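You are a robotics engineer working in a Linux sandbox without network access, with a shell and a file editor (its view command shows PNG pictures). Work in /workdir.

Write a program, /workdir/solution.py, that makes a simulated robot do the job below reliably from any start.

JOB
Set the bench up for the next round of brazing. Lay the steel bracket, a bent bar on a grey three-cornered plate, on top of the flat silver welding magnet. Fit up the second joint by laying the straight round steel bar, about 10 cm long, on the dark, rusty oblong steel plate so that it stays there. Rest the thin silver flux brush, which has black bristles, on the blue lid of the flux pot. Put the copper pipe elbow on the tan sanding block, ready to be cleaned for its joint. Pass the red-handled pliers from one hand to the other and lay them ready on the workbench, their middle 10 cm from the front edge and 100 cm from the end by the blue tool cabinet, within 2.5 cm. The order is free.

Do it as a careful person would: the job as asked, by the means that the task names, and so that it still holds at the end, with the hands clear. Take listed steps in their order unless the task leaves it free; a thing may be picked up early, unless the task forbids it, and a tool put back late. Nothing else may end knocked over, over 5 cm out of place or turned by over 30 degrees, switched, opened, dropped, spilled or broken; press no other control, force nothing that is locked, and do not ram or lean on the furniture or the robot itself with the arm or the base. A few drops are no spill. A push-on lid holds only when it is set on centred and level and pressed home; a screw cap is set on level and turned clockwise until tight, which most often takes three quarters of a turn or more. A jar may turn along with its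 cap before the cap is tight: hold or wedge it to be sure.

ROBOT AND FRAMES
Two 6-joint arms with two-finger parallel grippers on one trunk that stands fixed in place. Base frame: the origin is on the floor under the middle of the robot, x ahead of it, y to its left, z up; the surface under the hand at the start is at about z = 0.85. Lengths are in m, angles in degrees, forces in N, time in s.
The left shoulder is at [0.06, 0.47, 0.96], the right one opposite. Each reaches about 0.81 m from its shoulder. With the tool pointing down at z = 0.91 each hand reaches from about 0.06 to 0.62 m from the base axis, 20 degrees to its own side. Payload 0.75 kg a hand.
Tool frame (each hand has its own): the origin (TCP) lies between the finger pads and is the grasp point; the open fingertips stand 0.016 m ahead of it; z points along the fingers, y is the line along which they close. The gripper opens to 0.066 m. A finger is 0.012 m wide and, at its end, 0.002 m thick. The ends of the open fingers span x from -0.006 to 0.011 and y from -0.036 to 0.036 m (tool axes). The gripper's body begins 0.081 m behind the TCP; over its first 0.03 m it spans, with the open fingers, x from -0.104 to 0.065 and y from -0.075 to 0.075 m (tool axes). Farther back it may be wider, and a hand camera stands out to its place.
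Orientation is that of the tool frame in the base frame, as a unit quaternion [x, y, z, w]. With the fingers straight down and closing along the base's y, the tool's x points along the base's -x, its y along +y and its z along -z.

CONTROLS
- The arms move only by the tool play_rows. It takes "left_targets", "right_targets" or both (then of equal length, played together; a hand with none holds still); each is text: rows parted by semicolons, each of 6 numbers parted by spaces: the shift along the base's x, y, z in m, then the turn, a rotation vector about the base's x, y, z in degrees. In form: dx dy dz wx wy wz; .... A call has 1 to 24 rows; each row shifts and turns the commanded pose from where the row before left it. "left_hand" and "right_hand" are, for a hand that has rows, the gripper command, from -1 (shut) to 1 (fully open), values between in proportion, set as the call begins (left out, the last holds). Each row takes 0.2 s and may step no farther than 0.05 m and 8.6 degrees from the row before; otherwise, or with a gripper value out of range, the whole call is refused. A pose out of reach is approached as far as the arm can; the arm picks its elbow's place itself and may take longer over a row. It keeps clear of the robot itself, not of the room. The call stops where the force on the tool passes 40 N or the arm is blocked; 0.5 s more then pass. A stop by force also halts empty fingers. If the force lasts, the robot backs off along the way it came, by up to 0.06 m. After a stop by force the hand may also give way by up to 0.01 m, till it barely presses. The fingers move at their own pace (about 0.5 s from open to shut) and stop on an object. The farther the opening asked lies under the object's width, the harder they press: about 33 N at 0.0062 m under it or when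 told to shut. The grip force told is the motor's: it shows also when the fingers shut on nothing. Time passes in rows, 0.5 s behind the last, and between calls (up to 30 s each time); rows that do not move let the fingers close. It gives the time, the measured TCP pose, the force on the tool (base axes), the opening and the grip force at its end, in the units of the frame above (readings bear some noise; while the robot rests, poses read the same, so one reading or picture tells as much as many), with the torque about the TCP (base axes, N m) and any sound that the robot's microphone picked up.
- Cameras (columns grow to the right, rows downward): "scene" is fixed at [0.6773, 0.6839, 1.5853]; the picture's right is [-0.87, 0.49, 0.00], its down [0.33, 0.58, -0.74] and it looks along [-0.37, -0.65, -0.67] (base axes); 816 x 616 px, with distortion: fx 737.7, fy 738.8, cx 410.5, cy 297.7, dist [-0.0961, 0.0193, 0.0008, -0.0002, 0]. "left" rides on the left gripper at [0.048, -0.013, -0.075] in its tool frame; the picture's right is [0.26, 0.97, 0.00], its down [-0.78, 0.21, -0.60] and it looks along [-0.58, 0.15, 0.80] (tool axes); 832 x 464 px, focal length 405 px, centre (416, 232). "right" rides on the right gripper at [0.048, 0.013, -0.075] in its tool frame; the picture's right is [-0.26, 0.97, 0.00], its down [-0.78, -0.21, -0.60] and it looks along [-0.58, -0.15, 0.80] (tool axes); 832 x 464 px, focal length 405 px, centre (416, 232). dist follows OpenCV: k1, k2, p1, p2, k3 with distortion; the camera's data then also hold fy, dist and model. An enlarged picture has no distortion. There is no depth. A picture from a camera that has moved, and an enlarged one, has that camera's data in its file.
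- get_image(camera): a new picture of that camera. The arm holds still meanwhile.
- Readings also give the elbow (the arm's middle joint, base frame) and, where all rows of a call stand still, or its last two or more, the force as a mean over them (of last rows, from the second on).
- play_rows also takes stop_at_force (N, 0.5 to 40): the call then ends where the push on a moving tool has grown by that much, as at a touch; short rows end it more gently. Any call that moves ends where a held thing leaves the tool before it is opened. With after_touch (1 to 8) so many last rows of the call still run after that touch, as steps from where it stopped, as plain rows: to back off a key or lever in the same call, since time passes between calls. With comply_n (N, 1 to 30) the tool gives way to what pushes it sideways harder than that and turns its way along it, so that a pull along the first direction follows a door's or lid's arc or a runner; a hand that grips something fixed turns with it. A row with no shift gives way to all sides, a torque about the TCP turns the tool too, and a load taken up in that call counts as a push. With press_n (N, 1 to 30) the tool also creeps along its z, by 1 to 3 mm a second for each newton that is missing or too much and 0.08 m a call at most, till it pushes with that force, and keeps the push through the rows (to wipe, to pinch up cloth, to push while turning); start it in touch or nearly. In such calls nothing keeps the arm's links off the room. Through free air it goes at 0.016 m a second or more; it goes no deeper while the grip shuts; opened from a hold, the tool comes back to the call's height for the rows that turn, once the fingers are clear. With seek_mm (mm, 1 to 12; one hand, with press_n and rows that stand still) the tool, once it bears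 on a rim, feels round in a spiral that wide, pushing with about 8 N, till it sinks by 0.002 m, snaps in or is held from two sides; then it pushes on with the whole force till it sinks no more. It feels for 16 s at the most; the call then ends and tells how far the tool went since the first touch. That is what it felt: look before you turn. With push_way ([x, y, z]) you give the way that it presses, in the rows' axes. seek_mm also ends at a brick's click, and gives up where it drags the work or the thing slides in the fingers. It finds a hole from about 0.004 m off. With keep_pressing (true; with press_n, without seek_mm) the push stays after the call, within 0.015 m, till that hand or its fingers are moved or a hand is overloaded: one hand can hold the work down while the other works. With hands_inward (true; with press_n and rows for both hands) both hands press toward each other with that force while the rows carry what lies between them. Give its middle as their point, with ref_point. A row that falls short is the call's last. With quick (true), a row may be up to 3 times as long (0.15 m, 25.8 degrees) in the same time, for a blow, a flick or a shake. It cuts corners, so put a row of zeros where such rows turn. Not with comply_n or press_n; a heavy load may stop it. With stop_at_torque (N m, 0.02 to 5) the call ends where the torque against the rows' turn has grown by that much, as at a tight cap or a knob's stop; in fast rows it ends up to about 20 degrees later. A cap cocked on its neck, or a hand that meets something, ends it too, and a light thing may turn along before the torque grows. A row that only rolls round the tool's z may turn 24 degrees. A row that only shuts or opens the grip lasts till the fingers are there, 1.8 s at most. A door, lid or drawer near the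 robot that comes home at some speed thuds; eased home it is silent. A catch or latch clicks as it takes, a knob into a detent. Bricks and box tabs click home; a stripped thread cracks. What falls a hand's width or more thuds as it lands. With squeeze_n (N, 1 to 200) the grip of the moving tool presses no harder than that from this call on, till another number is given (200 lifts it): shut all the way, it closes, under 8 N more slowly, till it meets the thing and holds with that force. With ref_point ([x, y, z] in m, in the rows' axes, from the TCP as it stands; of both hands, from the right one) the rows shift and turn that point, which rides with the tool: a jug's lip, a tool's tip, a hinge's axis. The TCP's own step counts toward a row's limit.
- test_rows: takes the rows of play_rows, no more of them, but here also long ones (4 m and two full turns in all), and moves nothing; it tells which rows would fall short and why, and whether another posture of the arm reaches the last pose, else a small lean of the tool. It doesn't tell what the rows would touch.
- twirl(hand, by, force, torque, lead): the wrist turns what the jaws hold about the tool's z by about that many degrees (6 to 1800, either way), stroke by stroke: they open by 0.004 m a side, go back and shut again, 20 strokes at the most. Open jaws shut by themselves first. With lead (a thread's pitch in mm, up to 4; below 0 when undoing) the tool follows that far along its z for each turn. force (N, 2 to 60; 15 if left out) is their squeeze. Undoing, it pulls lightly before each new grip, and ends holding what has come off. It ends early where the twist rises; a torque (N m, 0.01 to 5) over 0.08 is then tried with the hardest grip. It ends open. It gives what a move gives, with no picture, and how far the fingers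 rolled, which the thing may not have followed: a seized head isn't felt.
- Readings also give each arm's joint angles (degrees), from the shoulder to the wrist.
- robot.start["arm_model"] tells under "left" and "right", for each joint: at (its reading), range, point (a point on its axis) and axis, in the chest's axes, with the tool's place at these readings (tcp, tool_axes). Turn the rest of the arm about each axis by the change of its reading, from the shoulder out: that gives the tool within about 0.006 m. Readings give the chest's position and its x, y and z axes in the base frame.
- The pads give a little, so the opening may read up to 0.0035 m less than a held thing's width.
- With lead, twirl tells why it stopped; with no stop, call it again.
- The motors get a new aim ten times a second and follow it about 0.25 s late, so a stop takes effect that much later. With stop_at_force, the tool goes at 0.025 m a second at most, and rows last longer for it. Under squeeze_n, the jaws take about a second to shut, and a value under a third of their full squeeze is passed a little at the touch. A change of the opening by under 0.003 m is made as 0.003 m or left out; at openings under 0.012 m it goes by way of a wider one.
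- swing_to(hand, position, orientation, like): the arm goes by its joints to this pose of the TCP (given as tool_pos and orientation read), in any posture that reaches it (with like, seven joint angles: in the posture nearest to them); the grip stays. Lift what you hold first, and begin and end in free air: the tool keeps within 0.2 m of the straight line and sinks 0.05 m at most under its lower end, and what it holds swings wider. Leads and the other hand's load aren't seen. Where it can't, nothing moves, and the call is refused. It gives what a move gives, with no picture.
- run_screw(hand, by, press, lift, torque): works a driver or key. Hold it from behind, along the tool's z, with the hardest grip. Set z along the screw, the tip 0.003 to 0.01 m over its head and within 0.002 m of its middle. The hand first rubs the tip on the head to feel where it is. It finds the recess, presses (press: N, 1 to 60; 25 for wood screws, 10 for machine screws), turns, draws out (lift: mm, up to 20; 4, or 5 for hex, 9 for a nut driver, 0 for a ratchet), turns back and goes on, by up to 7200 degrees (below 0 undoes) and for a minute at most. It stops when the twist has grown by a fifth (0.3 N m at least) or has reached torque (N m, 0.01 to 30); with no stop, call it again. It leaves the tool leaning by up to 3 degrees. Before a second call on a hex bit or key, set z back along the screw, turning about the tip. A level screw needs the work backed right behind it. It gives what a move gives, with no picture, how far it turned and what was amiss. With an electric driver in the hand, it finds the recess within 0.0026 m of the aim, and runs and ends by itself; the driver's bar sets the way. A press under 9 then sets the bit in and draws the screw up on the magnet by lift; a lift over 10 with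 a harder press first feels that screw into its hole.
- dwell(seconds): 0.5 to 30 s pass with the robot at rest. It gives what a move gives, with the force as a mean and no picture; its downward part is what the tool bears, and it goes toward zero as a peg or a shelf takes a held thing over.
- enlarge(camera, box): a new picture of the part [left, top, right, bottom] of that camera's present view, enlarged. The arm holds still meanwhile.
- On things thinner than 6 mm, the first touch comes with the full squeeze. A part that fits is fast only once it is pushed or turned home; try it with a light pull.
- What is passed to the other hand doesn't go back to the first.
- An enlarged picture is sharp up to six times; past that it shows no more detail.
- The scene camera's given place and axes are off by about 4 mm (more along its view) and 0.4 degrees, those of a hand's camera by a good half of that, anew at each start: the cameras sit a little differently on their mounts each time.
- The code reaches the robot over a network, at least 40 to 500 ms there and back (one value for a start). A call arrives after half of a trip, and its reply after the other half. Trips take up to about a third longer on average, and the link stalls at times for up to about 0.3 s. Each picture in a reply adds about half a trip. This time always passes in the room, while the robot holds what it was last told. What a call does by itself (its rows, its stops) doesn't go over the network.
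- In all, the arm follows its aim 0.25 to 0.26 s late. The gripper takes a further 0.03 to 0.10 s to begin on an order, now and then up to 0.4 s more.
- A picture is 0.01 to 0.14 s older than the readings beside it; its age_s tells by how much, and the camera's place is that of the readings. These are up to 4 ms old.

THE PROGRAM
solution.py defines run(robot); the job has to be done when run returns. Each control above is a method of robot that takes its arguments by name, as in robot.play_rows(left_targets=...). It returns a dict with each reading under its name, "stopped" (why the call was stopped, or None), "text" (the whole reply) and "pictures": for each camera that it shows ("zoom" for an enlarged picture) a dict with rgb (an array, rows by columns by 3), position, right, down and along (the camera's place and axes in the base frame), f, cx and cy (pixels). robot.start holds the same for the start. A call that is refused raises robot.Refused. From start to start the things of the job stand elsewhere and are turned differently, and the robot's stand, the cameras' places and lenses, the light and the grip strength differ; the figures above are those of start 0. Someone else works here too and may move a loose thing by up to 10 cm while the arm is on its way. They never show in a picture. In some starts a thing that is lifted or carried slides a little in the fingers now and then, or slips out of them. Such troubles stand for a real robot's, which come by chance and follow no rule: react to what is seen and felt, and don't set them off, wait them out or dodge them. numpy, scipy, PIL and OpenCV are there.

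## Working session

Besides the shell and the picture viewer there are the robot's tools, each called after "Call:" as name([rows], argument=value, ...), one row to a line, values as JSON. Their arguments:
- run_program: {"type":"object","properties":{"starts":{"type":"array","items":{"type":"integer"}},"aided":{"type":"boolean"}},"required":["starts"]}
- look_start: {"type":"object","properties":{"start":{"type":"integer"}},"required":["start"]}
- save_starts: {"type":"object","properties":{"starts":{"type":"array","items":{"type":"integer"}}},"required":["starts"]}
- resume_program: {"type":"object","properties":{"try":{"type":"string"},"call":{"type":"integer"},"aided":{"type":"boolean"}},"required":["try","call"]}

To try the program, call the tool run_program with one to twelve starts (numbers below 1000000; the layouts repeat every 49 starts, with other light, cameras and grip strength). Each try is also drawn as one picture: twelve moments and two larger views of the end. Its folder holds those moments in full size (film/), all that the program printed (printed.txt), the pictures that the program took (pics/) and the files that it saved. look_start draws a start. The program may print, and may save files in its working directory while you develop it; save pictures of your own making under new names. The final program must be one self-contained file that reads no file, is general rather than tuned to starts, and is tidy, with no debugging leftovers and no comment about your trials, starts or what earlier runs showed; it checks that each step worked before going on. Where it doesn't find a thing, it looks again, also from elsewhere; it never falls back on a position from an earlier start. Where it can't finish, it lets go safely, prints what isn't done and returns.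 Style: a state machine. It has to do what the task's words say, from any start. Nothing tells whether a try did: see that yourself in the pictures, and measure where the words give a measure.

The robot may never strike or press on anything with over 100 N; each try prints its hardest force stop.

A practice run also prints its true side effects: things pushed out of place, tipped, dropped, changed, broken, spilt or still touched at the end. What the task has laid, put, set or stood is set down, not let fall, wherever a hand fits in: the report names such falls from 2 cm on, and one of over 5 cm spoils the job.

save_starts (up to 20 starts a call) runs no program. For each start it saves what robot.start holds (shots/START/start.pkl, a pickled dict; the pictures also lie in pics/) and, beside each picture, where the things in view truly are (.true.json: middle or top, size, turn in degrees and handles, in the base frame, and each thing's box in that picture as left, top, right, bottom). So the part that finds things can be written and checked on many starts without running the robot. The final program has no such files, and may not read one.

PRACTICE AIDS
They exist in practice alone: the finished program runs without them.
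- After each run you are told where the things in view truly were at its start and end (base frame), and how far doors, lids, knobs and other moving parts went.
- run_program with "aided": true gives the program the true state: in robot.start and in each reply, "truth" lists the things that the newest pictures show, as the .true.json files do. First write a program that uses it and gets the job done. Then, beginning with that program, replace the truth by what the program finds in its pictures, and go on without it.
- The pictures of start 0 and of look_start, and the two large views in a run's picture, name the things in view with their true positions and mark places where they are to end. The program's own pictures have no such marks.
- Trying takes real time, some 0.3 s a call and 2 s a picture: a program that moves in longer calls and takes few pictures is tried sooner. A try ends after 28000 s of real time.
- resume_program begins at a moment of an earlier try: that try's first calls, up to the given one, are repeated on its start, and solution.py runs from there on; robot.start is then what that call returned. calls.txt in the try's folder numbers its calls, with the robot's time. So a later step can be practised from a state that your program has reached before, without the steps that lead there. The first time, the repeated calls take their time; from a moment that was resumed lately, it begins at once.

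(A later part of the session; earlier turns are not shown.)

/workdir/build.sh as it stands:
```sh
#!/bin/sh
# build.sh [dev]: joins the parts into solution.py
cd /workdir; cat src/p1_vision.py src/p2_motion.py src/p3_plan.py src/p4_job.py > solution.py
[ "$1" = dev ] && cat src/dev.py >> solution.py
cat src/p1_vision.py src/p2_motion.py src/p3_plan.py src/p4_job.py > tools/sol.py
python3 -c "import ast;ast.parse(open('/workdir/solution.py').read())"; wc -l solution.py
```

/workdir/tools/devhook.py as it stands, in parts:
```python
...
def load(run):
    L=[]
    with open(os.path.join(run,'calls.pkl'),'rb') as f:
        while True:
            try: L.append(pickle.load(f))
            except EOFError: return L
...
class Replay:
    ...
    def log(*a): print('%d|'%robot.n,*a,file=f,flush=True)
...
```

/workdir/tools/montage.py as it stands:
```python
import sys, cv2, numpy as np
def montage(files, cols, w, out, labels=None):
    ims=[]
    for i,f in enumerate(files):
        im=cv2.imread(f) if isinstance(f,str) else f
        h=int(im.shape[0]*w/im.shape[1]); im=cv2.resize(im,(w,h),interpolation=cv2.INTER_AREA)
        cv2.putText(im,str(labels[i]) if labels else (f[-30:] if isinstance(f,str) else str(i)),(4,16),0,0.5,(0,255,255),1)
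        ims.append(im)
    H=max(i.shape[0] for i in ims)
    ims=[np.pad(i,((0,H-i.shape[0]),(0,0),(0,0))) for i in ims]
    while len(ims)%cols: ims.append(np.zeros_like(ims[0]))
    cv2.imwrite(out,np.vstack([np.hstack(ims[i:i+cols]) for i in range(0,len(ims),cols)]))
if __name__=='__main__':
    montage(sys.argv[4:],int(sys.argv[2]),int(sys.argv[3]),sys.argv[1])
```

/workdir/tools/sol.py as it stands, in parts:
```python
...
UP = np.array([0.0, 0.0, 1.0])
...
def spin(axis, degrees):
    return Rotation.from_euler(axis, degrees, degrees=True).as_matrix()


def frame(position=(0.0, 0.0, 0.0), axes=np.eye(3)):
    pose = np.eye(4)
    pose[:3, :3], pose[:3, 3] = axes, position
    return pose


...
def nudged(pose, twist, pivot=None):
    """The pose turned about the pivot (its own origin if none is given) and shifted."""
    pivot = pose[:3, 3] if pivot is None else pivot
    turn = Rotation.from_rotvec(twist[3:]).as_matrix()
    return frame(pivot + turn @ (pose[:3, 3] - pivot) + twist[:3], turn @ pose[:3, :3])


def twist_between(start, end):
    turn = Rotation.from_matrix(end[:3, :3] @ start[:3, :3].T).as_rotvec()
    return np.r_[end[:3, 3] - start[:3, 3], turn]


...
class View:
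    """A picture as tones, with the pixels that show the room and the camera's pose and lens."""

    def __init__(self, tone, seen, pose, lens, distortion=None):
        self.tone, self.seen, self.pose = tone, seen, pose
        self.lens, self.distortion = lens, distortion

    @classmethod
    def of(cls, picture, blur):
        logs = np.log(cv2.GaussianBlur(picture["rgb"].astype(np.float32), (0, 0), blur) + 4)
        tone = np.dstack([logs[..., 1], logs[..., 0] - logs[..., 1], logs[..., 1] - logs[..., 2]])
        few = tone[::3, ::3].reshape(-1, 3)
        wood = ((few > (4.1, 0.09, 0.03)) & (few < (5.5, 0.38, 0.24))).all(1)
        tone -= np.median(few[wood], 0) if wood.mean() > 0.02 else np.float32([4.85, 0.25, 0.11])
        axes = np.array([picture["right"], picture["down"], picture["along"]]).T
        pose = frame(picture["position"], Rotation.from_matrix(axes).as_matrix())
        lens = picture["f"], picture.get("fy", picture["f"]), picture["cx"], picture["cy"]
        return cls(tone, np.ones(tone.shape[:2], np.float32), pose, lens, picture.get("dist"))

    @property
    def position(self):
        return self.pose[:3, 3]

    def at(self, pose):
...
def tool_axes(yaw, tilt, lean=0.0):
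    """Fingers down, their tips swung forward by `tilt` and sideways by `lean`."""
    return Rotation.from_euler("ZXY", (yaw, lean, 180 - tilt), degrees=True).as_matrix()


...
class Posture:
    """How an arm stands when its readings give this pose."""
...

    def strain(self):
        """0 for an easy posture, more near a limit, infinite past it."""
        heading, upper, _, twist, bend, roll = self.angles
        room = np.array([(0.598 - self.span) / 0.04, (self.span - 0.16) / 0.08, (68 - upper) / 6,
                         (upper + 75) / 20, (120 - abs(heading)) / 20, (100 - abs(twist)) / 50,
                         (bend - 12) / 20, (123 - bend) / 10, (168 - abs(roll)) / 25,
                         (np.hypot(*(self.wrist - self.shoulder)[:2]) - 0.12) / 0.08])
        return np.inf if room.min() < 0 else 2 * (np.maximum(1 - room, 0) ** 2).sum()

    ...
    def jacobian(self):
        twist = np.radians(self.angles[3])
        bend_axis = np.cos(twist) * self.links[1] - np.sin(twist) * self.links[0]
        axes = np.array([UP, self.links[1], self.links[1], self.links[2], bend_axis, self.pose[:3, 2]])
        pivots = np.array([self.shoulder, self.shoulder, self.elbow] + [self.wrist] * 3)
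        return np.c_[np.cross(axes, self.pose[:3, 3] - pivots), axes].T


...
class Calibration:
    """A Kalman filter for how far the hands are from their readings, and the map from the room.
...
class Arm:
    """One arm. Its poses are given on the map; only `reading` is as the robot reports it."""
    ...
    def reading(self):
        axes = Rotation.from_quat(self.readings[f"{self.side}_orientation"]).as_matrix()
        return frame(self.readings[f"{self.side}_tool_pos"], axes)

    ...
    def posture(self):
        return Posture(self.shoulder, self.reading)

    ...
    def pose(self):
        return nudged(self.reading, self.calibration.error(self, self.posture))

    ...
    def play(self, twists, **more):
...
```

```bash
cd /workdir/runs/008_start0; grep -n "" log.txt | sed -n 1,135p | cut -d: -f2- | cut -c1-150
```

```text
0| == map_bench t=0 cpu=0
12|   search flux pot c0.83 s1.00 m0.53 (430.2 90.4 0.0 y-5)
12|   search sanding block c0.73 s1.00 m0.43 (581.5 77.5 0.0 y23)
12|   search pliers c0.77 s1.00 m0.47 (567.9 -242.6 0.0 y-0)
12|   search welding magnet c0.77 s1.00 m0.47 (493.5 -71.7 0.0 y-90)
12|   search fire brick c0.74 s0.49 m0.21 (690.0 330.0 0.0 y94)
12|   search gas torch c0.68 s0.72 m0.27 (719.9 -445.1 0.0 y0)
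12|   search steel plate c0.79 s1.00 m0.49 (390.4 320.1 0.0 y18)
12|   search bracket c0.71 s1.00 m0.41 (373.9 -72.3 0.0 y-91)
12|   search copper elbow c0.69 s1.00 m0.39 (474.0 178.7 0.0 y105)
12|   search copper elbow c0.47 s1.00 m0.17 (550.0 111.8 30.0 y167)
12|   search flux brush c0.80 s1.00 m0.50 (326.2 125.9 0.0 y-93)
12|   search round bar c0.78 s1.00 m0.48 (273.4 274.2 0.0 y109)
12|   search round bar c0.54 s1.00 m0.24 (403.5 290.2 3.0 y17)
12|  edge 0.25
14|  reg doubt 7.6 h 284 area 536 share 0.97 sd 2.2 3.8 2.7
14|  learn l True moved -0.4 3.6 0.7 / 0.6 1.6 -1.3  left 0.6 0.6 1.0
16|  reg doubt 7.6 h 285 area 627 share 0.96 sd 1.9 3.5 2.9
16|  learn r True moved 6.4 6.6 -0.7 / -2.4 -4.0 -0.2  left -0.4 1.5 -1.6
16|   again fire brick c0.66 s1.07 d0.5
16|   search fire brick c0.66 s1.07 m0.38 (689.5 330.1 0.0 y94)
16|   again gas torch c0.56 s1.44 d2.1
16|   search gas torch c0.56 s1.44 m0.38 (721.5 -443.9 0.0 y5)
16| front 0.25
16| == choose t=28 cpu=22
16| plan bracket 1.7 r g0 t-12 l0 o24 > None (484.6 -74.0 21.0 y-100)
16| == approach t=28 cpu=22
20|  reg doubt 2.4 h 187 area 257 share 0.95 sd 3.7 2.6 1.9
20|  learn r True moved -4.6 -1.9 -1.8 / -0.4 -0.0 -0.1  left -0.4 0.1 -0.4
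20|   again bracket c0.71 s0.94 d1.4
20|   again bracket c0.71 s0.94 d1.4
20|   search bracket c0.71 s0.94 m0.38 (372.9 -73.8 0.0 y-91)
20|   search bracket c0.78 s0.22 m0.10 (492.9 -40.4 21.0 y175)
20|  follow bracket moved 1.9 (373.0 -73.5 0.0 y-91)
20| == pick t=42 cpu=24
24|  reg doubt 1.6 h 135 area 56 share 0.89 sd 4.0 3.4 2.5
24|  learn r True moved -0.8 -0.5 -1.1 / -0.1 -0.3 0.1  left -1.8 0.0 -1.2
24|   again bracket c0.27 s0.37 d6.3
24|   again bracket c0.27 s0.37 d6.3
24|   search bracket c0.76 s0.23 m0.11 (325.5 -140.6 0.0 y-128)
24| !! MISHAP the bracket is not where it was
24| == recover t=46 cpu=24
26| == survey t=51 cpu=24
37|   search bracket c0.70 s1.00 m0.40 (327.4 -140.9 0.0 y-126)
37| == choose t=56 cpu=30
37| plan bracket 1.9 r g0 t12 l0 o24 > None (484.6 -74.0 21.0 y-100)
37| == approach t=56 cpu=31
40|  reg doubt 1.9 h 179 area 209 share 0.93 sd 2.1 2.6 2.0
40|  learn r True moved -2.6 -0.2 -0.0 / -0.5 -0.0 0.1  left -0.5 0.6 0.1
40|   again bracket c0.69 s1.00 d1.6
40|   again bracket c0.69 s1.00 d1.6
40|   search bracket c0.69 s1.00 m0.39 (326.0 -141.1 0.0 y-126)
40|  follow bracket moved 2.5 (325.8 -141.2 0.0 y-126)
40| == pick t=67 cpu=31
43|  reg doubt 1.2 h 120 area 61 share 0.90 sd 3.0 3.1 2.9
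43|  learn r True moved -0.3 -0.1 -0.2 / -0.1 0.1 -0.0  left -0.1 0.4 0.1
43|   again bracket c0.73 s0.46 d2.2
43|  follow bracket moved 3.0 (325.0 -143.2 0.0 y-126)
50|  touch r off 0.0 0.1 0.1 / 0.2 -0.1 0.1 F [3.3, 2.5, 17.2] calls 7
51|  grip r 0 -> 5.3 32.3
53| == deliver t=84 cpu=32
56|  reg doubt 1.4 h 181 area 38 share 0.95 sd 3.4 4.6 2.5
56|  learn r True moved 0.1 -0.7 0.1 / -0.1 0.0 -0.1  left 0.2 -0.3 0.3
56|   again welding magnet c0.78 s0.22 d0.7
56|  follow welding magnet moved 0.0 (493.5 -71.7 0.0 y-90)
56| == set_down t=87 cpu=32
60|  reg doubt 1.2 h 136 None
60|   again welding magnet c0.68 s0.07 d3.4
60|  follow welding magnet moved 0.0 (493.5 -71.7 0.0 y-90)
72|  touch r off 0.9 0.1 1.5 / 1.1 -1.3 0.5 F [8.5, 6.0, 10.4] calls 12
74| == inspect t=108 cpu=33
78|  reg doubt 1.3 h 182 area 217 share 0.97 sd 1.5 1.5 1.0
78|  learn r True moved 0.1 0.0 0.1 / -0.2 0.0 -0.0  left -0.1 0.1 0.1
80|   again bracket c0.65 s1.97 d2.7
80|   again bracket c0.65 s1.97 d2.7
80|   search bracket c0.65 s1.97 m0.68 (482.4 -72.3 21.0 y-100)
80|  follow bracket moved 2.9 (482.6 -72.2 21.0 y-100)
80| == survey t=115 cpu=36
81| == choose t=115 cpu=37
81| plan round bar 0.4 l g0 t0 l0 o26 > None (390.4 320.1 3.0 y158)
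81| == approach t=115 cpu=37
84|  reg doubt 2.1 h 184 area 338 share 0.95 sd 1.8 2.5 2.7
84|  learn l True moved 1.1 2.5 -0.6 / -0.3 -0.2 0.1  left 0.0 0.3 -0.6
84|   again round bar c0.78 s1.00 d2.0
84|   again round bar c0.78 s1.00 d2.0
84|   search round bar c0.78 s1.00 m0.48 (274.9 273.1 0.0 y109)
84|   search round bar c0.53 s1.00 m0.23 (376.9 354.5 3.0 y18)
84|  follow round bar moved 1.9 (274.9 273.1 0.0 y109)
84| == pick t=122 cpu=38
87|  reg doubt 1.2 h 123 area 62 share 0.88 sd 3.4 3.9 4.3
87|  learn l True moved 0.9 0.8 0.3 / -0.1 0.0 0.1  left 0.2 0.3 -0.4
87|   again round bar c0.79 s0.82 d0.2
87|  follow round bar moved 0.2 (274.9 273.4 0.0 y109)
93|  touch l off 0.9 -0.0 1.1 / -0.1 -0.2 0.1 F [2.5, -3.6, 21.6] calls 6
94|  grip l 0 -> 5.0 32.4
96| == deliver t=137 cpu=38
99|  reg doubt 1.1 h 185 area 173 share 0.97 sd 4.3 3.6 2.5
99|  learn l True moved -0.2 -0.6 0.1 / 0.0 -0.0 -0.0  left -0.5 -0.4 0.1
99|   again steel plate c0.78 s0.34 d0.4
99|   again steel plate c0.78 s0.34 d0.4
99|   search steel plate c0.78 s0.34 m0.16 (390.8 320.1 0.0 y18)
99|  follow steel plate moved 0.8 (390.8 320.3 0.0 y18)
99| == set_down t=141 cpu=39
101|  reg doubt 1.2 h 126 area 94 share 0.98 sd 3.7 4.1 2.5
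101|  learn l True moved 0.3 -0.2 0.2 / -0.0 -0.0 0.0  left -0.0 -0.0 0.1
101|   again steel plate c0.78 s0.31 d1.6
101|  follow steel plate moved 2.3 (391.8 321.5 0.0 y18)
107|  touch l off 0.2 0.3 1.0 / -0.1 0.0 -0.1 F [1.6, -1.5, 15.9] calls 6
109| == inspect t=154 cpu=39
112|  reg doubt 1.1 h 186 area 350 share 0.95 sd 1.5 2.5 2.3
112|  learn l True moved 0.1 -0.2 0.0 / 0.0 0.1 0.0  left 0.1 -0.4 0.4
114|   again round bar c0.61 s2.00 d10.9
114|   again round bar c0.61 s2.00 d10.9
114|   search round bar c0.79 s1.20 m0.59 (384.1 363.5 0.0 y19)
114|   search round bar c0.57 s2.00 m0.53 (382.7 363.8 3.0 y19)
114|  follow round bar moved 11.0 (396.3 331.5 3.0 y158)
114| == survey t=160 cpu=40
115| == choose t=160 cpu=40
115| plan copper elbow 5.8 l g0 t24 l0 o52 > None (580.8 76.3 30.0 y103)
115| == approach t=160 cpu=41
118|  reg doubt 1.0 h 180 area 309 share 0.96 sd 1.8 3.3 2.8
118|  learn l True moved 1.5 0.7 0.7 / -0.0 -0.1 -0.1  left 0.6 0.2 0.1
118|   again copper elbow c0.76 s1.00 d1.8
118|   again copper elbow c0.76 s1.00 d1.8
118|   search copper elbow c0.76 s1.00 m0.46 (472.5 177.5 0.0 y106)
118|   search copper elbow c0.44 s1.00 m0.14 (542.2 118.1 30.0 y172)
118|  follow copper elbow moved 2.4 (472.7 177.4 0.0 y106)
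118| == pick t=166 cpu=42
124|  reg doubt 0.9 h 104 area 123 share 0.95 sd 1.4 3.6 3.2
124|  learn l True moved 1.5 0.1 -0.2 / 0.1 0.1 0.0  left 0.4 0.1 -0.1
124|   again copper elbow c0.74 s0.88 d2.3
124|  follow copper elbow moved 6.7 (474.7 176.2 0.0 y99)
130|  touch l off 0.9 1.8 1.4 / 0.1 -0.2 0.5 F [-1.4, 0.2, 11.9] calls 6
131|  grip l 0 -> 30.1 32.8
133| == deliver t=185 cpu=42
```

```bash
cd /workdir/runs/008_start0; sed -n '136,215p' log.txt | grep -v "again\|search" | cut -c1-150; ls fit | head -30; cd /workdir; python3 - <<'E'
import sys,glob; sys.path.insert(0,'tools')
from montage import montage
f=sorted(glob.glob('runs/008_start0/fit/*.jpg'))
montage(f[:20],4,480,'view/a.png')
E
```

```text
136|  reg doubt 0.8 h 160 area 108 share 0.92 sd 2.9 4.5 3.6
136|  learn l True moved 0.6 -0.3 -0.2 / -0.0 -0.0 -0.0  left 0.6 -0.3 -0.3
136|  follow sanding block moved 0.0 (581.5 77.5 0.0 y23)
136| == set_down t=188 cpu=42
139|  reg doubt 0.8 h 131 area 92 share 0.96 sd 2.2 4.2 3.1
139|  learn l True moved 0.5 -0.4 -0.3 / 0.0 -0.1 -0.0  left -0.0 0.1 -0.9
139|  follow sanding block moved 0.0 (581.5 77.5 0.0 y23)
143|  touch l off -0.1 0.3 1.2 / 0.0 0.1 0.1 F [28.4, -23.3, 1.6] calls 4
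145| == inspect t=199 cpu=43
147| !! MISHAP the left arm stopped: stopped in row 1 (left hand): the force on the tool passed its limit at 40 N (the readings are from after the sto
147| == recover t=202 cpu=43
148| == survey t=205 cpu=43
151| == choose t=209 cpu=43
151| == measure_bench t=209 cpu=43
154|  reg doubt 0.9 h 283 area 287 share 0.92 sd 2.7 2.7 2.4
154|  learn l True moved 0.3 -0.0 0.1 / 0.1 -0.0 -0.1  left -0.0 -0.2 0.1
159|  reg doubt 0.6 h 285 area 449 share 0.94 sd 1.9 3.5 2.3
159|  learn l True moved -0.1 0.1 0.0 / 0.0 0.0 -0.0  left -0.1 0.1 0.0
161|  reg doubt 0.8 h 289 area 305 share 0.95 sd 3.7 5.3 3.1
161|  learn l True moved -0.2 -0.7 0.2 / -0.0 0.1 0.0  left 0.9 -1.9 0.7
163|  reg doubt 0.9 h 287 None
163|  edge None
165|  reg doubt 0.7 h 283 None
165|  edge None
167|  reg doubt 0.7 h 284 None
167|  edge None
169|  reg doubt 0.7 h 287 area 352 share 0.96 sd 2.7 5.4 3.2
169|  learn l True moved -0.0 -0.1 0.0 / -0.0 0.0 -0.0  left 0.2 -0.1 0.4
169| !! MISHAP the end of the bench was not found
169| == recover t=233 cpu=48
170| == survey t=236 cpu=48
172| == choose t=239 cpu=48
172| == measure_bench t=239 cpu=48
175|  reg doubt 0.6 h 283 area 285 share 0.91 sd 2.7 2.7 2.6
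175|  learn l True moved 0.2 0.0 -0.0 / 0.1 -0.1 -0.0  left -0.1 -0.1 -0.2
180|  reg doubt 0.5 h 290 area 457 share 0.94 sd 1.9 3.7 2.4
180|  learn l True moved -0.1 0.0 0.0 / 0.0 -0.0 -0.0  left -0.2 0.1 -0.1
182|  reg doubt 0.7 h 282 area 312 share 0.95 sd 3.5 5.2 3.0
182|  learn l True moved -0.0 -0.4 0.3 / 0.0 0.1 0.0  left 0.9 -1.1 1.0
184|  reg doubt 0.8 h 286 None
184|  edge None
186|  reg doubt 0.6 h 284 None
186|  edge None
188|  reg doubt 0.6 h 284 None
188|  edge None
190|  reg doubt 0.6 h 285 area 348 share 0.97 sd 2.7 5.4 3.3
190|  learn l True moved 0.1 0.0 -0.0 / -0.0 0.0 -0.0  left 0.4 0.4 0.4
190| !! MISHAP the end of the bench was not found
190| == recover t=263 cpu=53
191| == survey t=266 cpu=53
193| == choose t=269 cpu=53
193| == measure_bench t=269 cpu=53
196|  reg doubt 0.5 h 284 area 292 share 0.93 sd 2.7 2.8 2.5
196|  learn l True moved 0.1 0.0 -0.2 / 0.0 -0.0 -0.0  left -0.3 -0.1 -0.5
201|  reg doubt 0.5 h 288 area 454 share 0.94 sd 1.9 3.6 2.4
201|  learn l True moved 0.0 -0.0 0.0 / -0.0 -0.0 -0.0  left -0.0 0.1 0.0
203|  reg doubt 0.6 h 285 area 307 share 0.95 sd 3.6 5.2 3.0
203|  learn l True moved -0.1 -0.2 0.2 / 0.0 0.1 0.0  left 0.7 -1.1 0.7
205|  reg doubt 0.7 h 286 None
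205|  edge None
207|  reg doubt 0.5 h 284 None
207|  edge None
209|  reg doubt 0.5 h 283 None
209|  edge None
212|  reg doubt 0.6 h 284 area 356 share 0.95 sd 2.7 5.2 3.2
212|  learn l True moved 0.0 -0.0 0.1 / -0.0 0.0 -0.0  left 0.2 0.2 0.5
212| !! MISHAP the end of the bench was not found
212| == recover t=295 cpu=58
213| == survey t=298 cpu=58
215| == choose t=300 cpu=59
215| == measure_bench t=300 cpu=59
218|  reg doubt 0.4 h 283 area 288 share 0.91 sd 2.6 2.7 2.4
218|  learn l True moved 0.2 -0.0 -0.0 / 0.0 -0.1 -0.0  left 0.0 -0.0 -0.1
223|  reg doubt 0.4 h 287 area 451 share 0.94 sd 1.8 3.5 2.3
223|  learn l True moved -0.1 0.2 0.0 / 0.0 -0.0 -0.0  left -0.1 0.5 0.0
225|  reg doubt 0.6 h 285 area 311 share 0.95 sd 3.5 5.1 3.0
225|  learn l True moved -0.1 -0.2 0.2 / 0.0 0.1 0.0  left 0.8 -1.1 0.8
228|  reg doubt 0.6 h 284 None
020_001_bracket.jpg
040_002_bracket.jpg
043_003_bracket.jpg
056_004_magnet.jpg
060_005_magnet.jpg
080_006_bracket.jpg
080_007_bracket.jpg
084_008_bar.jpg
087_009_bar.jpg
099_010_plate.jpg
101_011_plate.jpg
114_012_bar.jpg
114_013_bar.jpg
118_014_elbow.jpg
124_015_elbow.jpg
136_016_block.jpg
139_017_block.jpg
324_018_brush.jpg
328_019_brush.jpg
340_020_pot.jpg
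343_021_pot.jpg
357_022_brush.jpg
357_023_brush.jpg
```

View /workdir/view/a.png

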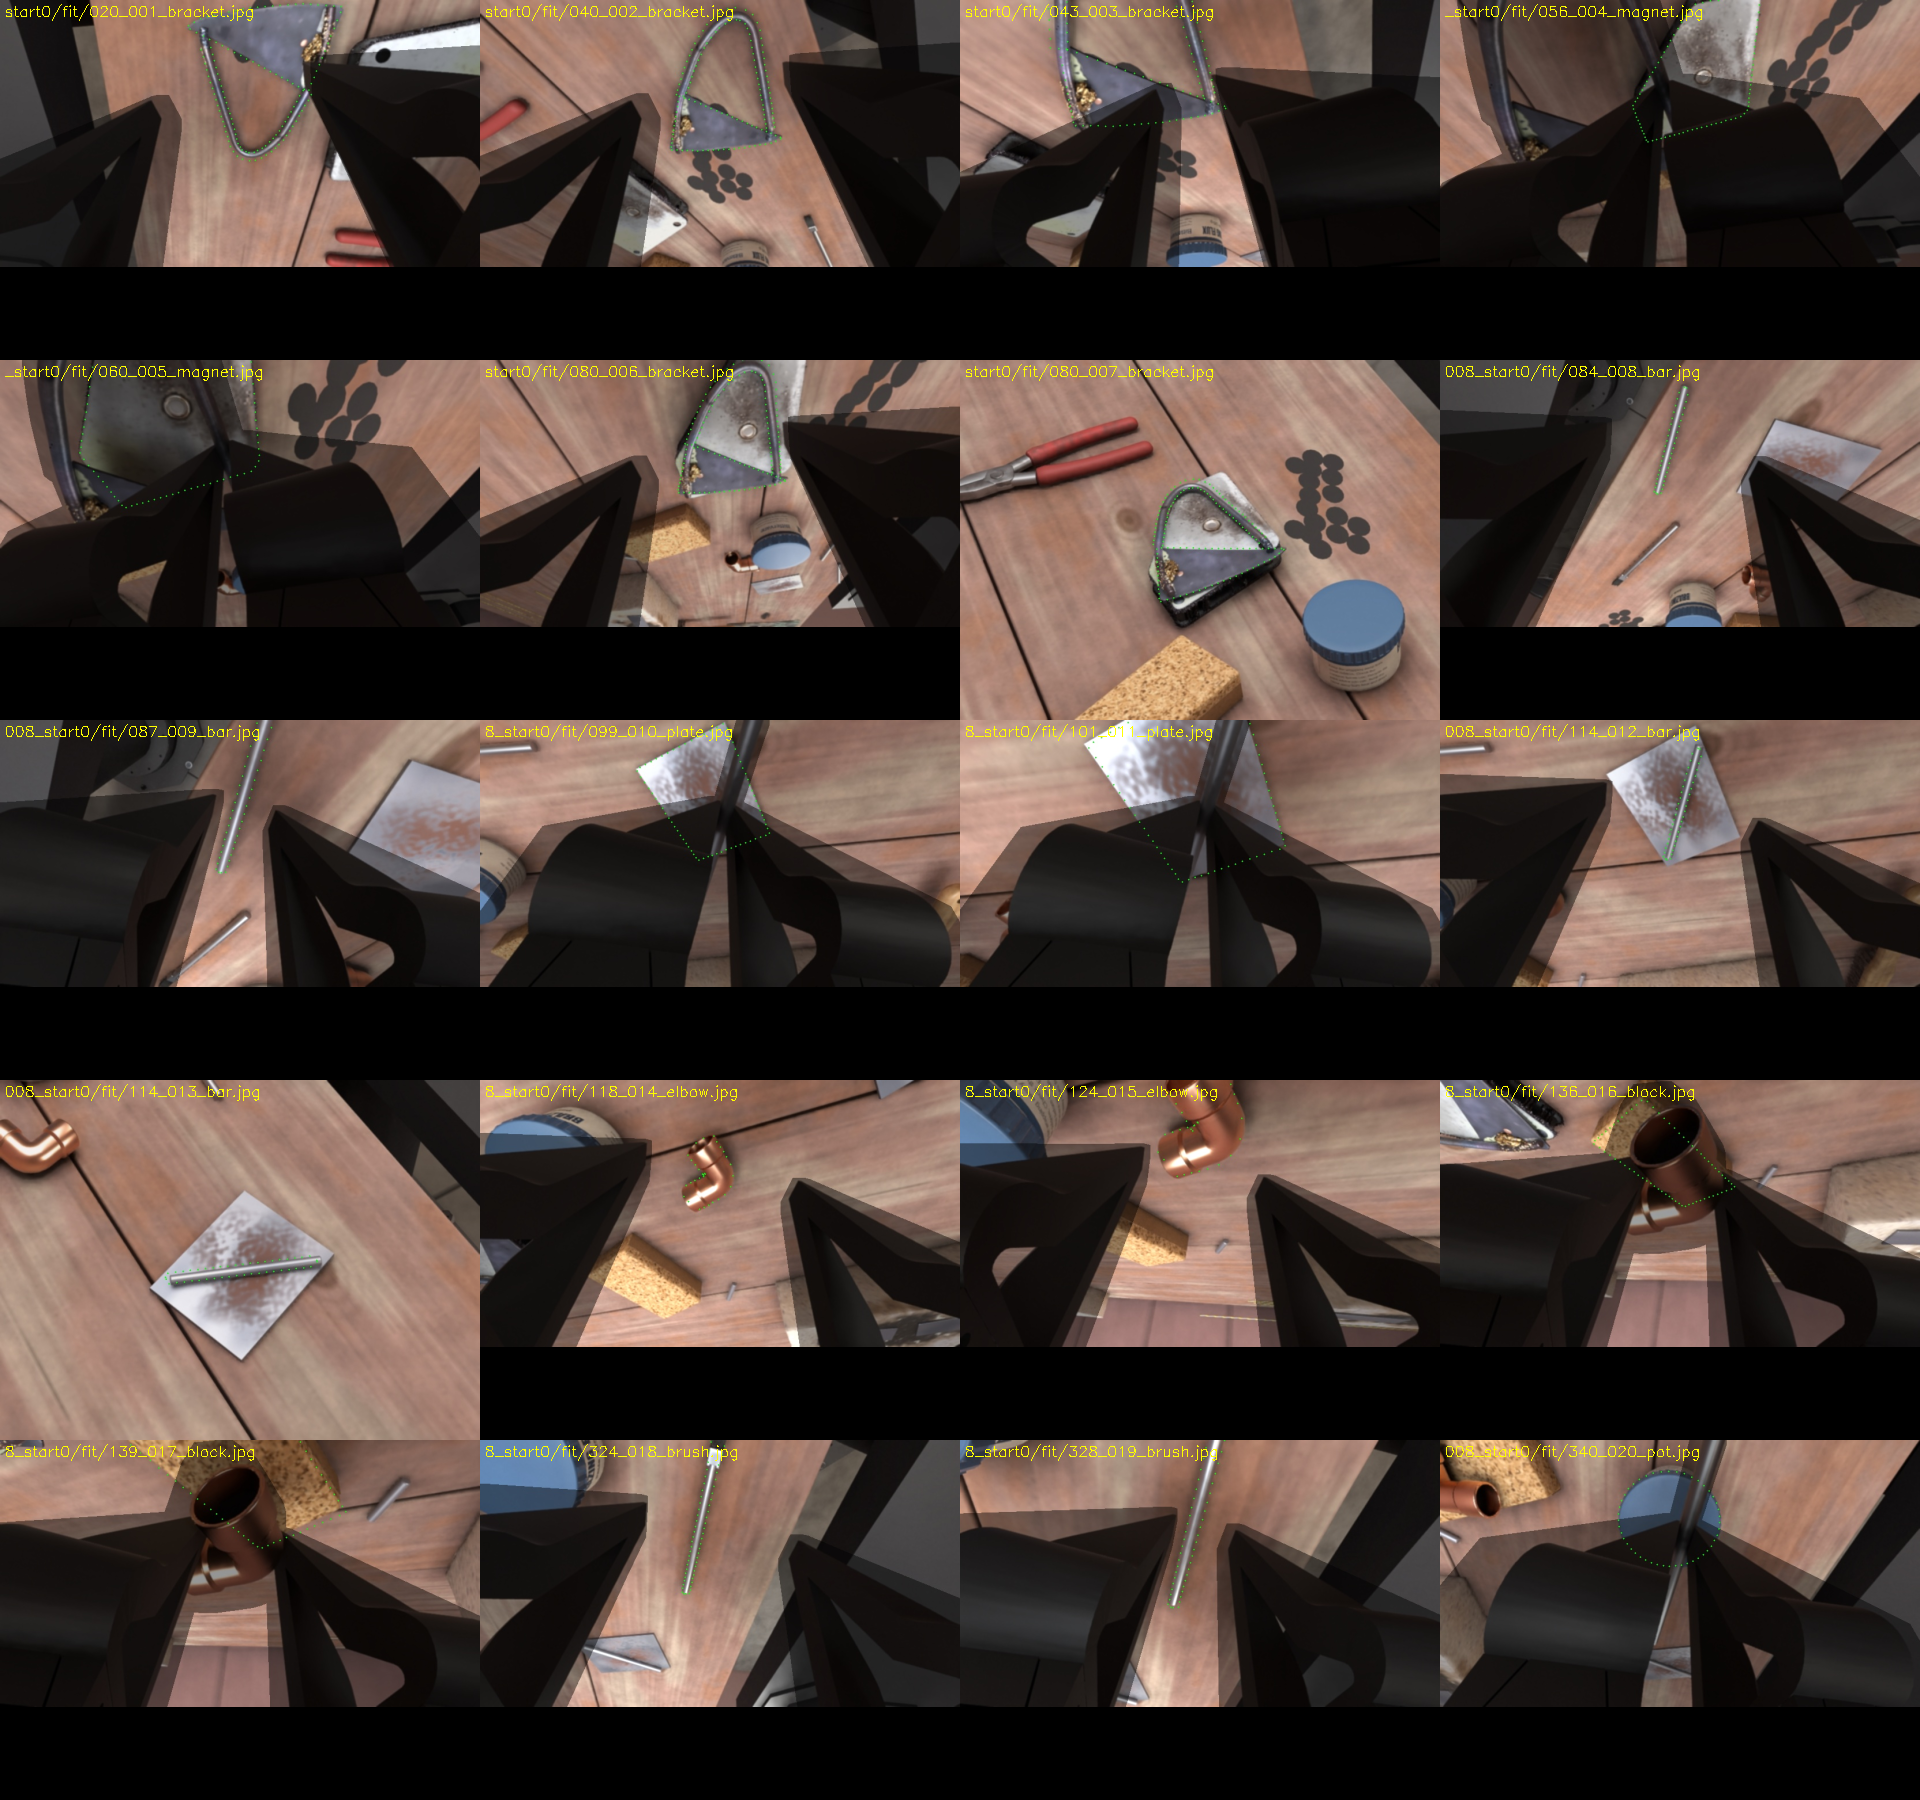

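```bash
cd /workdir; cat > tools/calls.py <<'E'
import sys; sys.path.insert(0,'/workdir/tools')
from sol import *
from devhook import load
def show(run,a,b):
    L=load(run); R=dict(L[0][2]); cal=Calibration(np.zeros(3)+[0,0,2]); arms={h:Arm(None,h,R,cal) for h in('left','right')}
    cmd={h:arms[h].reading for h in arms}
    for i,(n,k,r) in enumerate(L[1:],1):
        if n!='play_rows' or isinstance(r,str):
            if a<=i<=b: print(i,n,r if isinstance(r,str) else k.get('camera'))
            continue
        h='left' if 'left_targets' in k else 'right'; rows=np.array([[float(x) for x in row.split()] for row in k[h+'_targets'].split(';')])
        p0=arms[h].reading; R.update(r); A=arms[h]
        for row in rows: cmd[h]=nudged(cmd[h],np.r_[row[:3],np.radians(row[3:])])
        if r['stopped']: cmd[h]=A.reading
        if a<=i<=b:
            f=lambda v,n=1:' '.join('%.*f'%(n,x) for x in v); pc=Posture(A.shoulder,cmd[h])
            print(i,h[0],'n%d'%len(rows),'ask',f(rows.sum(0)[:3]*1000,0),'got',f((A.reading-p0)[:3,3]*1000),'z%.1f'%((A.reading[2,3]-.85)*1000),'lag',f((cmd[h]-A.reading)[:3,3]*1000,0),'ql',f(pc.angles-A.posture.angles),'F',f(r[h+'_contact_force'],0),'sp %.3f/%.3f'%(A.posture.span,pc.span),'w%.1f'%(A.width*1000),(r['stopped'] or '')[:90])
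if __name__=='__main__':
    for i in range(2,len(sys.argv),2): show(sys.argv[1],int(sys.argv[i]),int(sys.argv[i+1]))
E
python3 tools/calls.py runs/008_start0 57 76 86 110 137 149
```

```text
57 r n5 ask -48 55 -46 got -49.2 55.1 -61.5 z62.5 lag 1 4 11 ql 0.7 -2.1 1.6 -1.3 -2.7 0.4 F 9 6 -2 sp 0.562/0.559 w5.3 
58 r n1 ask 1 0 16 got -0.2 -0.4 5.5 z68.0 lag 2 5 22 ql 0.6 -2.9 1.2 -1.1 -2.4 0.4 F 10 8 -5 sp 0.562/0.560 w5.3 
59 r n1 ask 1 1 10 got -0.9 0.3 7.6 z75.6 lag 4 5 24 ql 0.6 -2.9 0.8 -1.1 -2.6 0.4 F -0 0 -9 sp 0.562/0.560 w5.3 
60 get_image right
61 r n4 ask 2 0 -13 got 4.0 2.6 -3.4 z72.2 lag 2 3 15 ql 0.5 -2.6 2.0 -0.9 -3.1 0.1 F 21 17 1 sp 0.560/0.556 w5.3 
62 r n4 ask -2 -2 -17 got -2.0 -1.6 -10.7 z61.5 lag 2 2 8 ql 0.4 -1.9 1.9 -0.9 -3.0 0.0 F 16 14 1 sp 0.556/0.552 w5.3 
63 r n4 ask 0 -1 -13 got -0.4 -0.7 -5.4 z56.1 lag 3 3 1 ql 0.4 -0.9 1.3 -1.0 -2.7 0.3 F 5 5 2 sp 0.553/0.550 w5.3 
64 r n1 ask 0 0 -2 got 0.6 0.1 -0.9 z55.2 lag 2 2 -0 ql 0.5 -0.7 1.4 -1.0 -2.7 0.4 F 10 8 3 sp 0.553/0.550 w5.3 
65 r n1 ask 0 0 -2 got 0.3 0.1 -1.0 z54.2 lag 2 2 -2 ql 0.5 -0.6 1.5 -1.0 -2.8 0.3 F 8 7 3 sp 0.553/0.549 w5.3 
66 r n1 ask 0 0 -2 got 0.5 0.5 -0.5 z53.7 lag 2 2 -4 ql 0.4 -0.6 1.8 -0.9 -3.0 0.3 F 7 6 5 sp 0.553/0.549 w5.3 
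67 r n1 ask 0 0 -2 got -0.2 -0.5 -2.1 z51.6 lag 2 2 -4 ql 0.5 -0.5 1.6 -0.9 -2.9 0.3 F 5 5 5 sp 0.552/0.548 w5.3 
68 r n1 ask 0 0 -2 got -0.2 -0.4 -2.9 z48.7 lag 2 3 -4 ql 0.5 -0.4 1.4 -0.9 -2.8 0.4 F 4 4 3 sp 0.551/0.547 w5.3 
69 r n1 ask 0 0 -2 got 0.4 0.3 -1.1 z47.6 lag 2 2 -5 ql 0.5 -0.3 1.6 -0.8 -2.9 0.3 F 5 4 5 sp 0.550/0.547 w5.3 
70 r n1 ask 0 0 -2 got 0.7 0.2 -0.9 z46.7 lag 1 2 -7 ql 0.5 -0.2 1.6 -0.9 -2.9 0.4 F 6 5 5 sp 0.550/0.546 w5.3 
71 r n1 ask 0 0 -2 got -0.4 -0.2 -1.6 z45.1 lag 1 2 -8 ql 0.5 0.1 1.4 -0.8 -2.7 0.5 F 6 6 7 sp 0.549/0.546 w5.3 
72 r n1 ask 0 0 -2 got 0.2 0.0 -0.7 z44.4 lag 1 2 -10 ql 0.5 0.1 1.6 -0.9 -3.0 0.4 F 8 6 10 sp 0.549/0.545 w5.3 
73 r n3 ask 0 0 0 got 2.1 -0.4 0.4 z44.8 lag -1 3 -10 ql 0.7 0.2 1.5 -0.9 -2.5 0.5 F 4 2 8 sp 0.549/0.545 w30.0 
74 r n9 ask -1 0 45 got -4.8 -2.6 20.5 z65.3 lag 3 6 15 ql 0.6 -1.7 0.4 -1.0 -2.0 0.2 F -6 -6 -7 sp 0.557/0.557 w30.3 
75 r n3 ask 0 0 0 got 0.2 0.4 2.8 z68.1 lag 3 5 12 ql 0.6 -1.7 0.8 -1.0 -2.4 0.3 F -8 -7 -7 sp 0.558/0.557 w66.0 
76 r n4 ask 46 -51 52 got 45.7 -47.9 66.1 z134.2 lag 3 2 -3 ql 0.3 -0.8 1.8 -0.8 -2.8 -0.3 F -26 -16 -8 sp 0.582/0.579 w66.0 
86 l n3 ask 14 -39 -58 got 10.3 -34.9 -60.4 z47.5 lag 3 -4 -5 ql -1.0 1.1 -0.2 1.5 -1.6 -1.6 F -8 8 1 sp 0.321/0.321 w26.0 
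87 get_image left
88 l n4 ask 2 -5 -13 got 4.3 -7.0 -11.1 z36.4 lag 1 -3 -6 ql -0.9 0.9 0.4 1.4 -1.9 -1.8 F -1 4 5 sp 0.320/0.319 w26.0 
89 l n3 ask -2 2 -9 got -0.6 -0.4 -6.9 z29.5 lag -0 -1 -9 ql -0.9 1.2 0.7 1.5 -1.9 -1.9 F 1 -2 8 sp 0.316/0.313 w26.0 
90 l n3 ask -1 2 -9 got -1.4 1.2 -9.2 z20.3 lag -0 0 -8 ql -0.8 1.1 0.6 1.6 -1.6 -1.8 F 2 -3 8 sp 0.312/0.310 w26.0 
91 l n1 ask 0 0 -2 got 0.4 0.5 -2.2 z18.1 lag -1 -0 -8 ql -0.9 1.2 0.6 1.6 -1.7 -2.0 F 1 -2 7 sp 0.312/0.309 w26.0 
92 l n1 ask 0 0 -2 got 0.0 0.2 -1.9 z16.2 lag -1 -1 -9 ql -0.9 1.3 0.6 1.6 -1.8 -2.0 F 0 -2 12 sp 0.311/0.308 w26.1 
93 l n1 ask 0 0 -2 got 0.4 0.0 -0.1 z16.1 lag -1 -1 -11 ql -1.0 1.7 0.8 1.6 -2.2 -2.1 F 2 -4 22 sp 0.311/0.307 w25.6 
94 l n3 ask 0 0 0 got 2.0 0.4 -0.1 z16.0 lag -3 -1 -11 ql -1.1 1.7 0.7 1.2 -1.8 -2.2 F 6 -2 19 sp 0.310/0.307 w5.0 
95 l n7 ask 0 0 35 got -6.7 5.4 18.3 z34.3 lag 4 -6 5 ql -1.0 -0.8 -0.3 1.2 -1.0 -1.8 F 0 1 -11 sp 0.318/0.320 w4.8 
96 l n5 ask 7 -5 17 got 6.1 -5.4 17.0 z51.3 lag 5 -6 5 ql -0.8 -0.7 -0.2 1.3 -1.4 -1.5 F -0 1 -11 sp 0.325/0.326 w4.8 
97 l n10 ask 78 63 56 got 77.8 58.4 63.4 z114.7 lag 5 -1 -2 ql -0.5 0.9 -0.5 1.2 -0.5 -1.5 F -13 5 -6 sp 0.380/0.382 w4.8 
98 l n1 ask -0 4 -7 got 2.0 4.5 -4.1 z110.6 lag 2 -2 -6 ql -0.5 1.1 -0.2 0.9 -0.6 -1.1 F -5 2 1 sp 0.380/0.380 w4.8 
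99 get_image left
100 l n5 ask 34 -14 -57 got 30.0 -11.8 -60.3 z50.3 lag 7 -4 -3 ql -0.6 1.4 -1.3 1.1 -0.3 -0.9 F -13 5 0 sp 0.385/0.391 w4.8 
101 get_image left
102 l n4 ask 5 -1 -12 got 6.9 -2.3 -9.9 z40.4 lag 5 -2 -5 ql -0.5 1.3 -0.7 1.2 -0.7 -1.1 F -7 3 4 sp 0.386/0.389 w4.8 
103 l n3 ask -2 1 -11 got 1.9 -0.5 -8.3 z32.1 lag 1 -0 -7 ql -0.6 1.3 -0.1 1.4 -0.5 -1.4 F 2 -2 7 sp 0.383/0.384 w4.8 
104 l n3 ask -4 2 -8 got -4.2 2.4 -8.0 z24.1 lag 1 -1 -8 ql -0.7 1.3 -0.2 1.6 -0.7 -1.7 F 3 -2 8 sp 0.379/0.380 w5.0 
105 l n1 ask 0 0 -2 got 0.0 -0.4 -2.3 z21.8 lag 1 -0 -8 ql -0.6 1.4 -0.2 1.5 -0.6 -1.6 F 4 -2 8 sp 0.378/0.379 w5.0 
106 l n1 ask 0 0 -2 got 0.3 0.2 -2.8 z19.0 lag 1 -1 -8 ql -0.7 1.4 -0.2 1.5 -0.5 -1.7 F 2 -3 8 sp 0.378/0.379 w5.0 
107 l n1 ask 0 0 -2 got 0.2 0.0 -0.2 z18.8 lag 1 -1 -10 ql -0.7 1.6 -0.0 1.5 -0.9 -1.7 F 2 -2 16 sp 0.378/0.378 w5.0 
108 l n3 ask 0 0 0 got -0.7 -1.5 0.2 z19.0 lag 1 1 -10 ql -0.5 1.7 -0.1 1.6 -0.8 -1.5 F -1 -2 1 sp 0.377/0.378 w31.8 
109 l n9 ask 0 0 45 got -5.0 4.2 25.4 z44.4 lag 7 -3 10 ql -0.5 -0.8 -0.9 1.1 -0.2 -1.3 F -2 1 -10 sp 0.388/0.392 w31.9 
110 l n3 ask 0 0 0 got 0.8 -0.1 1.4 z45.8 lag 6 -3 8 ql -0.5 -0.9 -0.6 1.0 -0.5 -0.9 F -3 1 -9 sp 0.390/0.392 w66.0 
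137 l n5 ask 64 -35 -29 got 62.0 -35.4 -33.0 z79.6 lag 5 -2 4 ql -0.2 1.6 -3.6 1.2 1.6 -0.7 F -27 20 -6 sp 0.586/0.591 w30.0 
138 l n1 ask 3 -0 4 got 3.8 -0.6 3.9 z83.5 lag 4 -2 5 ql -0.3 1.1 -2.8 1.2 1.0 -0.9 F -29 22 -6 sp 0.591/0.594 w30.0 
139 get_image left
140 l n4 ask -2 1 -14 got -0.6 0.2 -21.3 z62.2 lag 3 -1 11 ql -0.3 -0.3 -1.2 1.2 0.3 -0.8 F 17 -14 4 sp 0.587/0.588 w30.0 
141 l n1 ask -1 1 -1 got -1.2 1.8 -12.0 z50.2 lag 3 -3 22 ql -0.3 -1.3 -1.2 1.0 0.3 -0.7 F 28 -22 4 sp 0.583/0.585 w30.0 
142 l n1 ask 0 -1 5 got 0.1 -1.0 0.0 z50.2 lag 3 -3 27 ql -0.3 -1.7 -1.1 1.0 0.2 -0.7 F 29 -23 2 sp 0.582/0.584 w30.0 
143 l n1 ask 0 0 -2 got 0.0 0.0 0.0 z50.2 lag 3 -3 25 ql -0.3 -1.3 -1.5 1.0 0.6 -0.7 F 28 -23 2 sp 0.581/0.583 w30.0 
144 l n3 ask 0 0 0 got -0.2 -0.2 0.2 z50.4 lag 4 -3 24 ql -0.3 -1.2 -1.8 1.0 0.9 -0.7 F 29 -22 2 sp 0.580/0.583 w58.0 
145 l n9 ask 0 0 45 got 1.1 -0.1 54.4 z104.8 lag 3 -2 15 ql -0.3 0.6 -3.6 0.9 1.8 -0.5 F -20 15 -8 sp 0.592/0.596 w58.0 
146 l n3 ask 0 0 0 got 0.0 -0.2 1.4 z106.2 lag 3 -2 14 ql -0.3 0.5 -3.1 0.9 1.4 -0.5 F -18 16 -9 sp 0.593/0.596 w66.0 
147 l n1 ask -5 4 -0 got -3.7 2.3 -16.9 z89.3 lag 0 0 0 ql 0.0 0.0 0.0 0.0 0.0 0.0 F 18 -15 6 sp 0.588/0.588 w66.0 stopped in row 1 (left hand): the force on the tool passed its limit at 40 N (the readings
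148 l n9 ask -15 10 41 got -12.2 10.0 27.4 z116.7 lag -3 -0 14 ql -0.2 -2.0 1.3 -0.0 -0.6 -0.1 F 22 -16 1 sp 0.586/0.584 w66.0 
149 l n14 ask -445 165 83 got -447.1 160.2 112.2 z228.9 lag -1 4 -15 ql 0.2 -0.4 3.1 -0.3 -1.9 0.4 F 4 -11 6 sp 0.385/0.372 w66.0 
```

```bash
cd /workdir; cat > tools/lag.py <<'E'
import sys,pickle; sys.path.insert(0,'/workdir/tools')
from sol import *
from devhook import load
import os
def torque(p):
    J=p.jacobian(); hand=p.wrist+0.08*p.pose[:3,2]-0.015*p.pose[:3,0]
    tw=np.radians(p.angles[3]); b=np.cos(tw)*p.links[1]-np.sin(tw)*p.links[0]
    axes=[UP,p.links[1],p.links[1],p.links[2],b,p.pose[:3,2]]; piv=[p.shoulder,p.shoulder,p.elbow,p.wrist,p.wrist,p.wrist]
    ms=[(0.8,(p.shoulder+p.elbow)/2,1),(0.8,(p.elbow+p.wrist)/2,2),(1.0,hand,5)]
    return np.array([sum(m*np.cross(c-piv[j],-9.81*UP)@axes[j] for m,c,last in ms if j<=last) for j in range(6)])
def rowsof(run):
    L=load(run) if os.path.exists(run+'/calls.pkl') else pickle.load(open(run+'/log.pkl','rb'))
    R=dict(L[0][2]); cal=Calibration(np.zeros(3)+[0,0,2]); arms={h:Arm(None,h,R,cal) for h in('left','right')}; cmd={}; out=[]
    for i,(n,k,r) in enumerate(L[1:],1):
        n=n.split(':')[0]
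        if isinstance(r,str): continue
        if n=='swing_to': R.update(r); cmd[k['hand']]=frame(k['position'],Rotation.from_quat(k['orientation']).as_matrix())
        if n!='play_rows': continue
        h='left' if 'left_targets' in k else 'right'; A=arms[h]; rows=np.array([[float(x) for x in row.split()] for row in k[h+'_targets'].split(';')])
        q0=A.posture.angles; R.update(r)
        if r['stopped']:
            cmd.pop(h,None)
            if 'now the measured' in r['stopped']: cmd[h]=A.reading
            continue
        if h not in cmd: continue
        Q=[Posture(A.shoulder,cmd[h]).angles]
        for row in rows: cmd[h]=nudged(cmd[h],np.r_[row[:3],np.radians(row[3:])]); Q.append(Posture(A.shoulder,cmd[h]).angles)
        Q=np.array(Q); p=A.posture; d=np.diff(Q,axis=0)
        qr=np.array(r[h+'_joint angles'])[[0,1,3,4,5,6]]; q=np.abs(qr)*np.sign(p.angles)
        if A.reading[2,3]<.885 or p.span>.585: continue
        for j in range(6):
            mv=q[j]-q0[j]
            if abs(mv)>1.0 and (np.sign(d[:,j])==np.sign(mv)).all(): out.append((h,j,np.sign(mv),torque(p)[j],Q[-1,j]-q[j],abs(d[-1,j]),p.span))
    return out
if __name__=='__main__':
  for run in sys.argv[1:]:
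    D=rowsof(run)
    for h in('left','right'):
        line=run[5:]+' '+h[0]
        for j in range(6):
            A=np.array([d[2:] for d in D if d[0]==h and d[1]==j])
            if len(A)<6: line+=' | -'; continue
            X=np.c_[A[:,0],A[:,1],A[:,0]*abs(A[:,1])] if j in(1,2) else np.c_[A[:,0],A[:,1]] if j==4 else A[:,:1]
            c=np.linalg.solve(X.T@X+1e-2*np.eye(X.shape[1]),X.T@A[:,2]); line+=' | n%d '%len(A)+' '.join('%.2f'%x for x in c)+' e%.2f'%(A[:,2]-X@c).std()
        print(line)
E
python3 tools/lag.py runs/006_start{0,1,6,16} runs/008_start0 runs/005_start0
```

```text
006_start0 l | - | n6 0.47 -0.18 0.10 e0.07 | n10 0.08 -0.09 0.15 e0.18 | - | n10 0.41 -0.23 e0.14 | -
006_start0 r | - | - | n6 -0.02 -0.05 0.16 e0.30 | - | n6 0.40 -0.97 e0.15 | -
006_start1 l | - | n7 0.76 -0.18 0.03 e0.10 | n12 0.57 -0.07 0.01 e0.38 | - | n12 0.39 -0.62 e0.24 | -
006_start1 r | - | - | n6 2.46 -0.08 -0.48 e0.28 | - | n6 0.36 -0.09 e0.18 | -
006_start6 l | - | n6 0.43 -0.18 0.09 e0.09 | n9 -0.75 -0.06 0.34 e0.16 | - | n9 0.41 -0.63 e0.14 | -
006_start6 r | - | - | - | - | - | -
006_start16 l | - | - | n10 -2.42 -0.01 0.71 e0.41 | - | n10 0.24 -0.98 e0.25 | -
006_start16 r | - | n6 0.70 -0.20 0.03 e0.17 | n6 0.54 -0.00 -0.01 e0.19 | - | n6 0.41 -1.22 e0.11 | -
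008_start0 l | n70 0.02 e0.44 | n52 -0.34 0.09 0.13 e0.95 | n79 -0.58 0.11 0.20 e1.72 | - | n53 0.53 -5.54 e1.35 | n53 0.14 e0.53
008_start0 r | - | - | - | - | - | -
005_start0 l | - | - | - | - | - | -
005_start0 r | - | - | - | - | - | -
```

```bash
cd /workdir; python3 - <<'E'
s=open('src/p2_motion.py').read()
s=s.replace('''    def strain(self):''','''    @classmethod
    def tool_pose(cls, shoulder, angles):
        heading, upper, elbow, twist, bend, roll = angles
        wrist = shoulder + spin("z", heading) @ (cls.UPPER * spin("y", upper + cls.CRANK)[:, 2]
                                                 + cls.FORE * spin("y", upper + elbow)[:, 2])
        axes = spin("ZY", (heading, upper + elbow)) @ spin("ZYZ", (twist, bend, roll))
        return frame(wrist + cls.HAND * axes[:, 2], axes)

    def strain(self):''')
open('src/p2_motion.py','w').write(s)
E
./build.sh >/dev/null; cat > solution.py <<'E'
import sys,pickle; sys.path.insert(0,'/workdir/tools')
from sol import *
def run(robot):
    R=dict(robot.start); cal=Calibration(np.array([0,0,2.])); arms=[Arm(robot,h,R,cal) for h in('left','right')]; D=[]
    def swing(a,p): R.update(robot.swing_to(hand=a.side,position=p[:3,3].tolist(),orientation=Rotation.from_matrix(p[:3,:3]).as_quat().tolist()))
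    def park(a): s=np.sign(a.shoulder[1]); swing(a,frame(a.shoulder+(0.06,-0.21*s,0.09),tool_axes(-65*s,0)))
    for a in arms: park(a)
    for a in arms:
        s=np.sign(a.shoulder[1])
        for k,(r,hd,z,yaw,tilt) in enumerate(((.3,20,1.0,0,0),(.42,35,1.02,80,12),(.5,40,1.02,-40,-15),(.6,45,1.02,0,35),(.63,50,1.02,20,42),(.48,50,1.02,-70,35))):
            hd*=-s; p=frame((a.shoulder[0]+r*np.cos(np.radians(hd)),a.shoulder[1]+r*np.sin(np.radians(hd)),z),tool_axes(hd+yaw,tilt))
            try: swing(a,p)
            except robot.Refused as e: print('refused',k); continue
            q=Posture(a.shoulder,p).angles
            steps=[3,-6,6,-3] if k not in(1,3) else [3]+[-.5]*7+[.5]*7+[-3]
            for d in steps:
                n=2 if abs(d)>1 else 1; rows=[]
                for i in range(n):
                    q=q+d/n*np.array([1,-1,1,1,1,1]); p2=Posture.tool_pose(a.shoulder,q); rows.append(twist_between(p,p2)); p=p2
                try: a.play(rows)
                except Mishap as e: print(e); break
                D.append((a.side,k,d,q.copy(),a.posture.angles,R[a.side+'_joint angles'],p,a.reading,R[a.side+'_contact_force']))
        park(a)
    pickle.dump(D,open('D.pkl','wb'))
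E
cd tools; python3 -c "
from sol import *
s=np.array([.06,.47,.96]); p=frame((.4,.1,.9),tool_axes(30,25,5)); print(np.abs(Posture.tool_pose(s,Posture(s,p).angles)-p).max())"
```

```text
1.1102230246251565e-16
```

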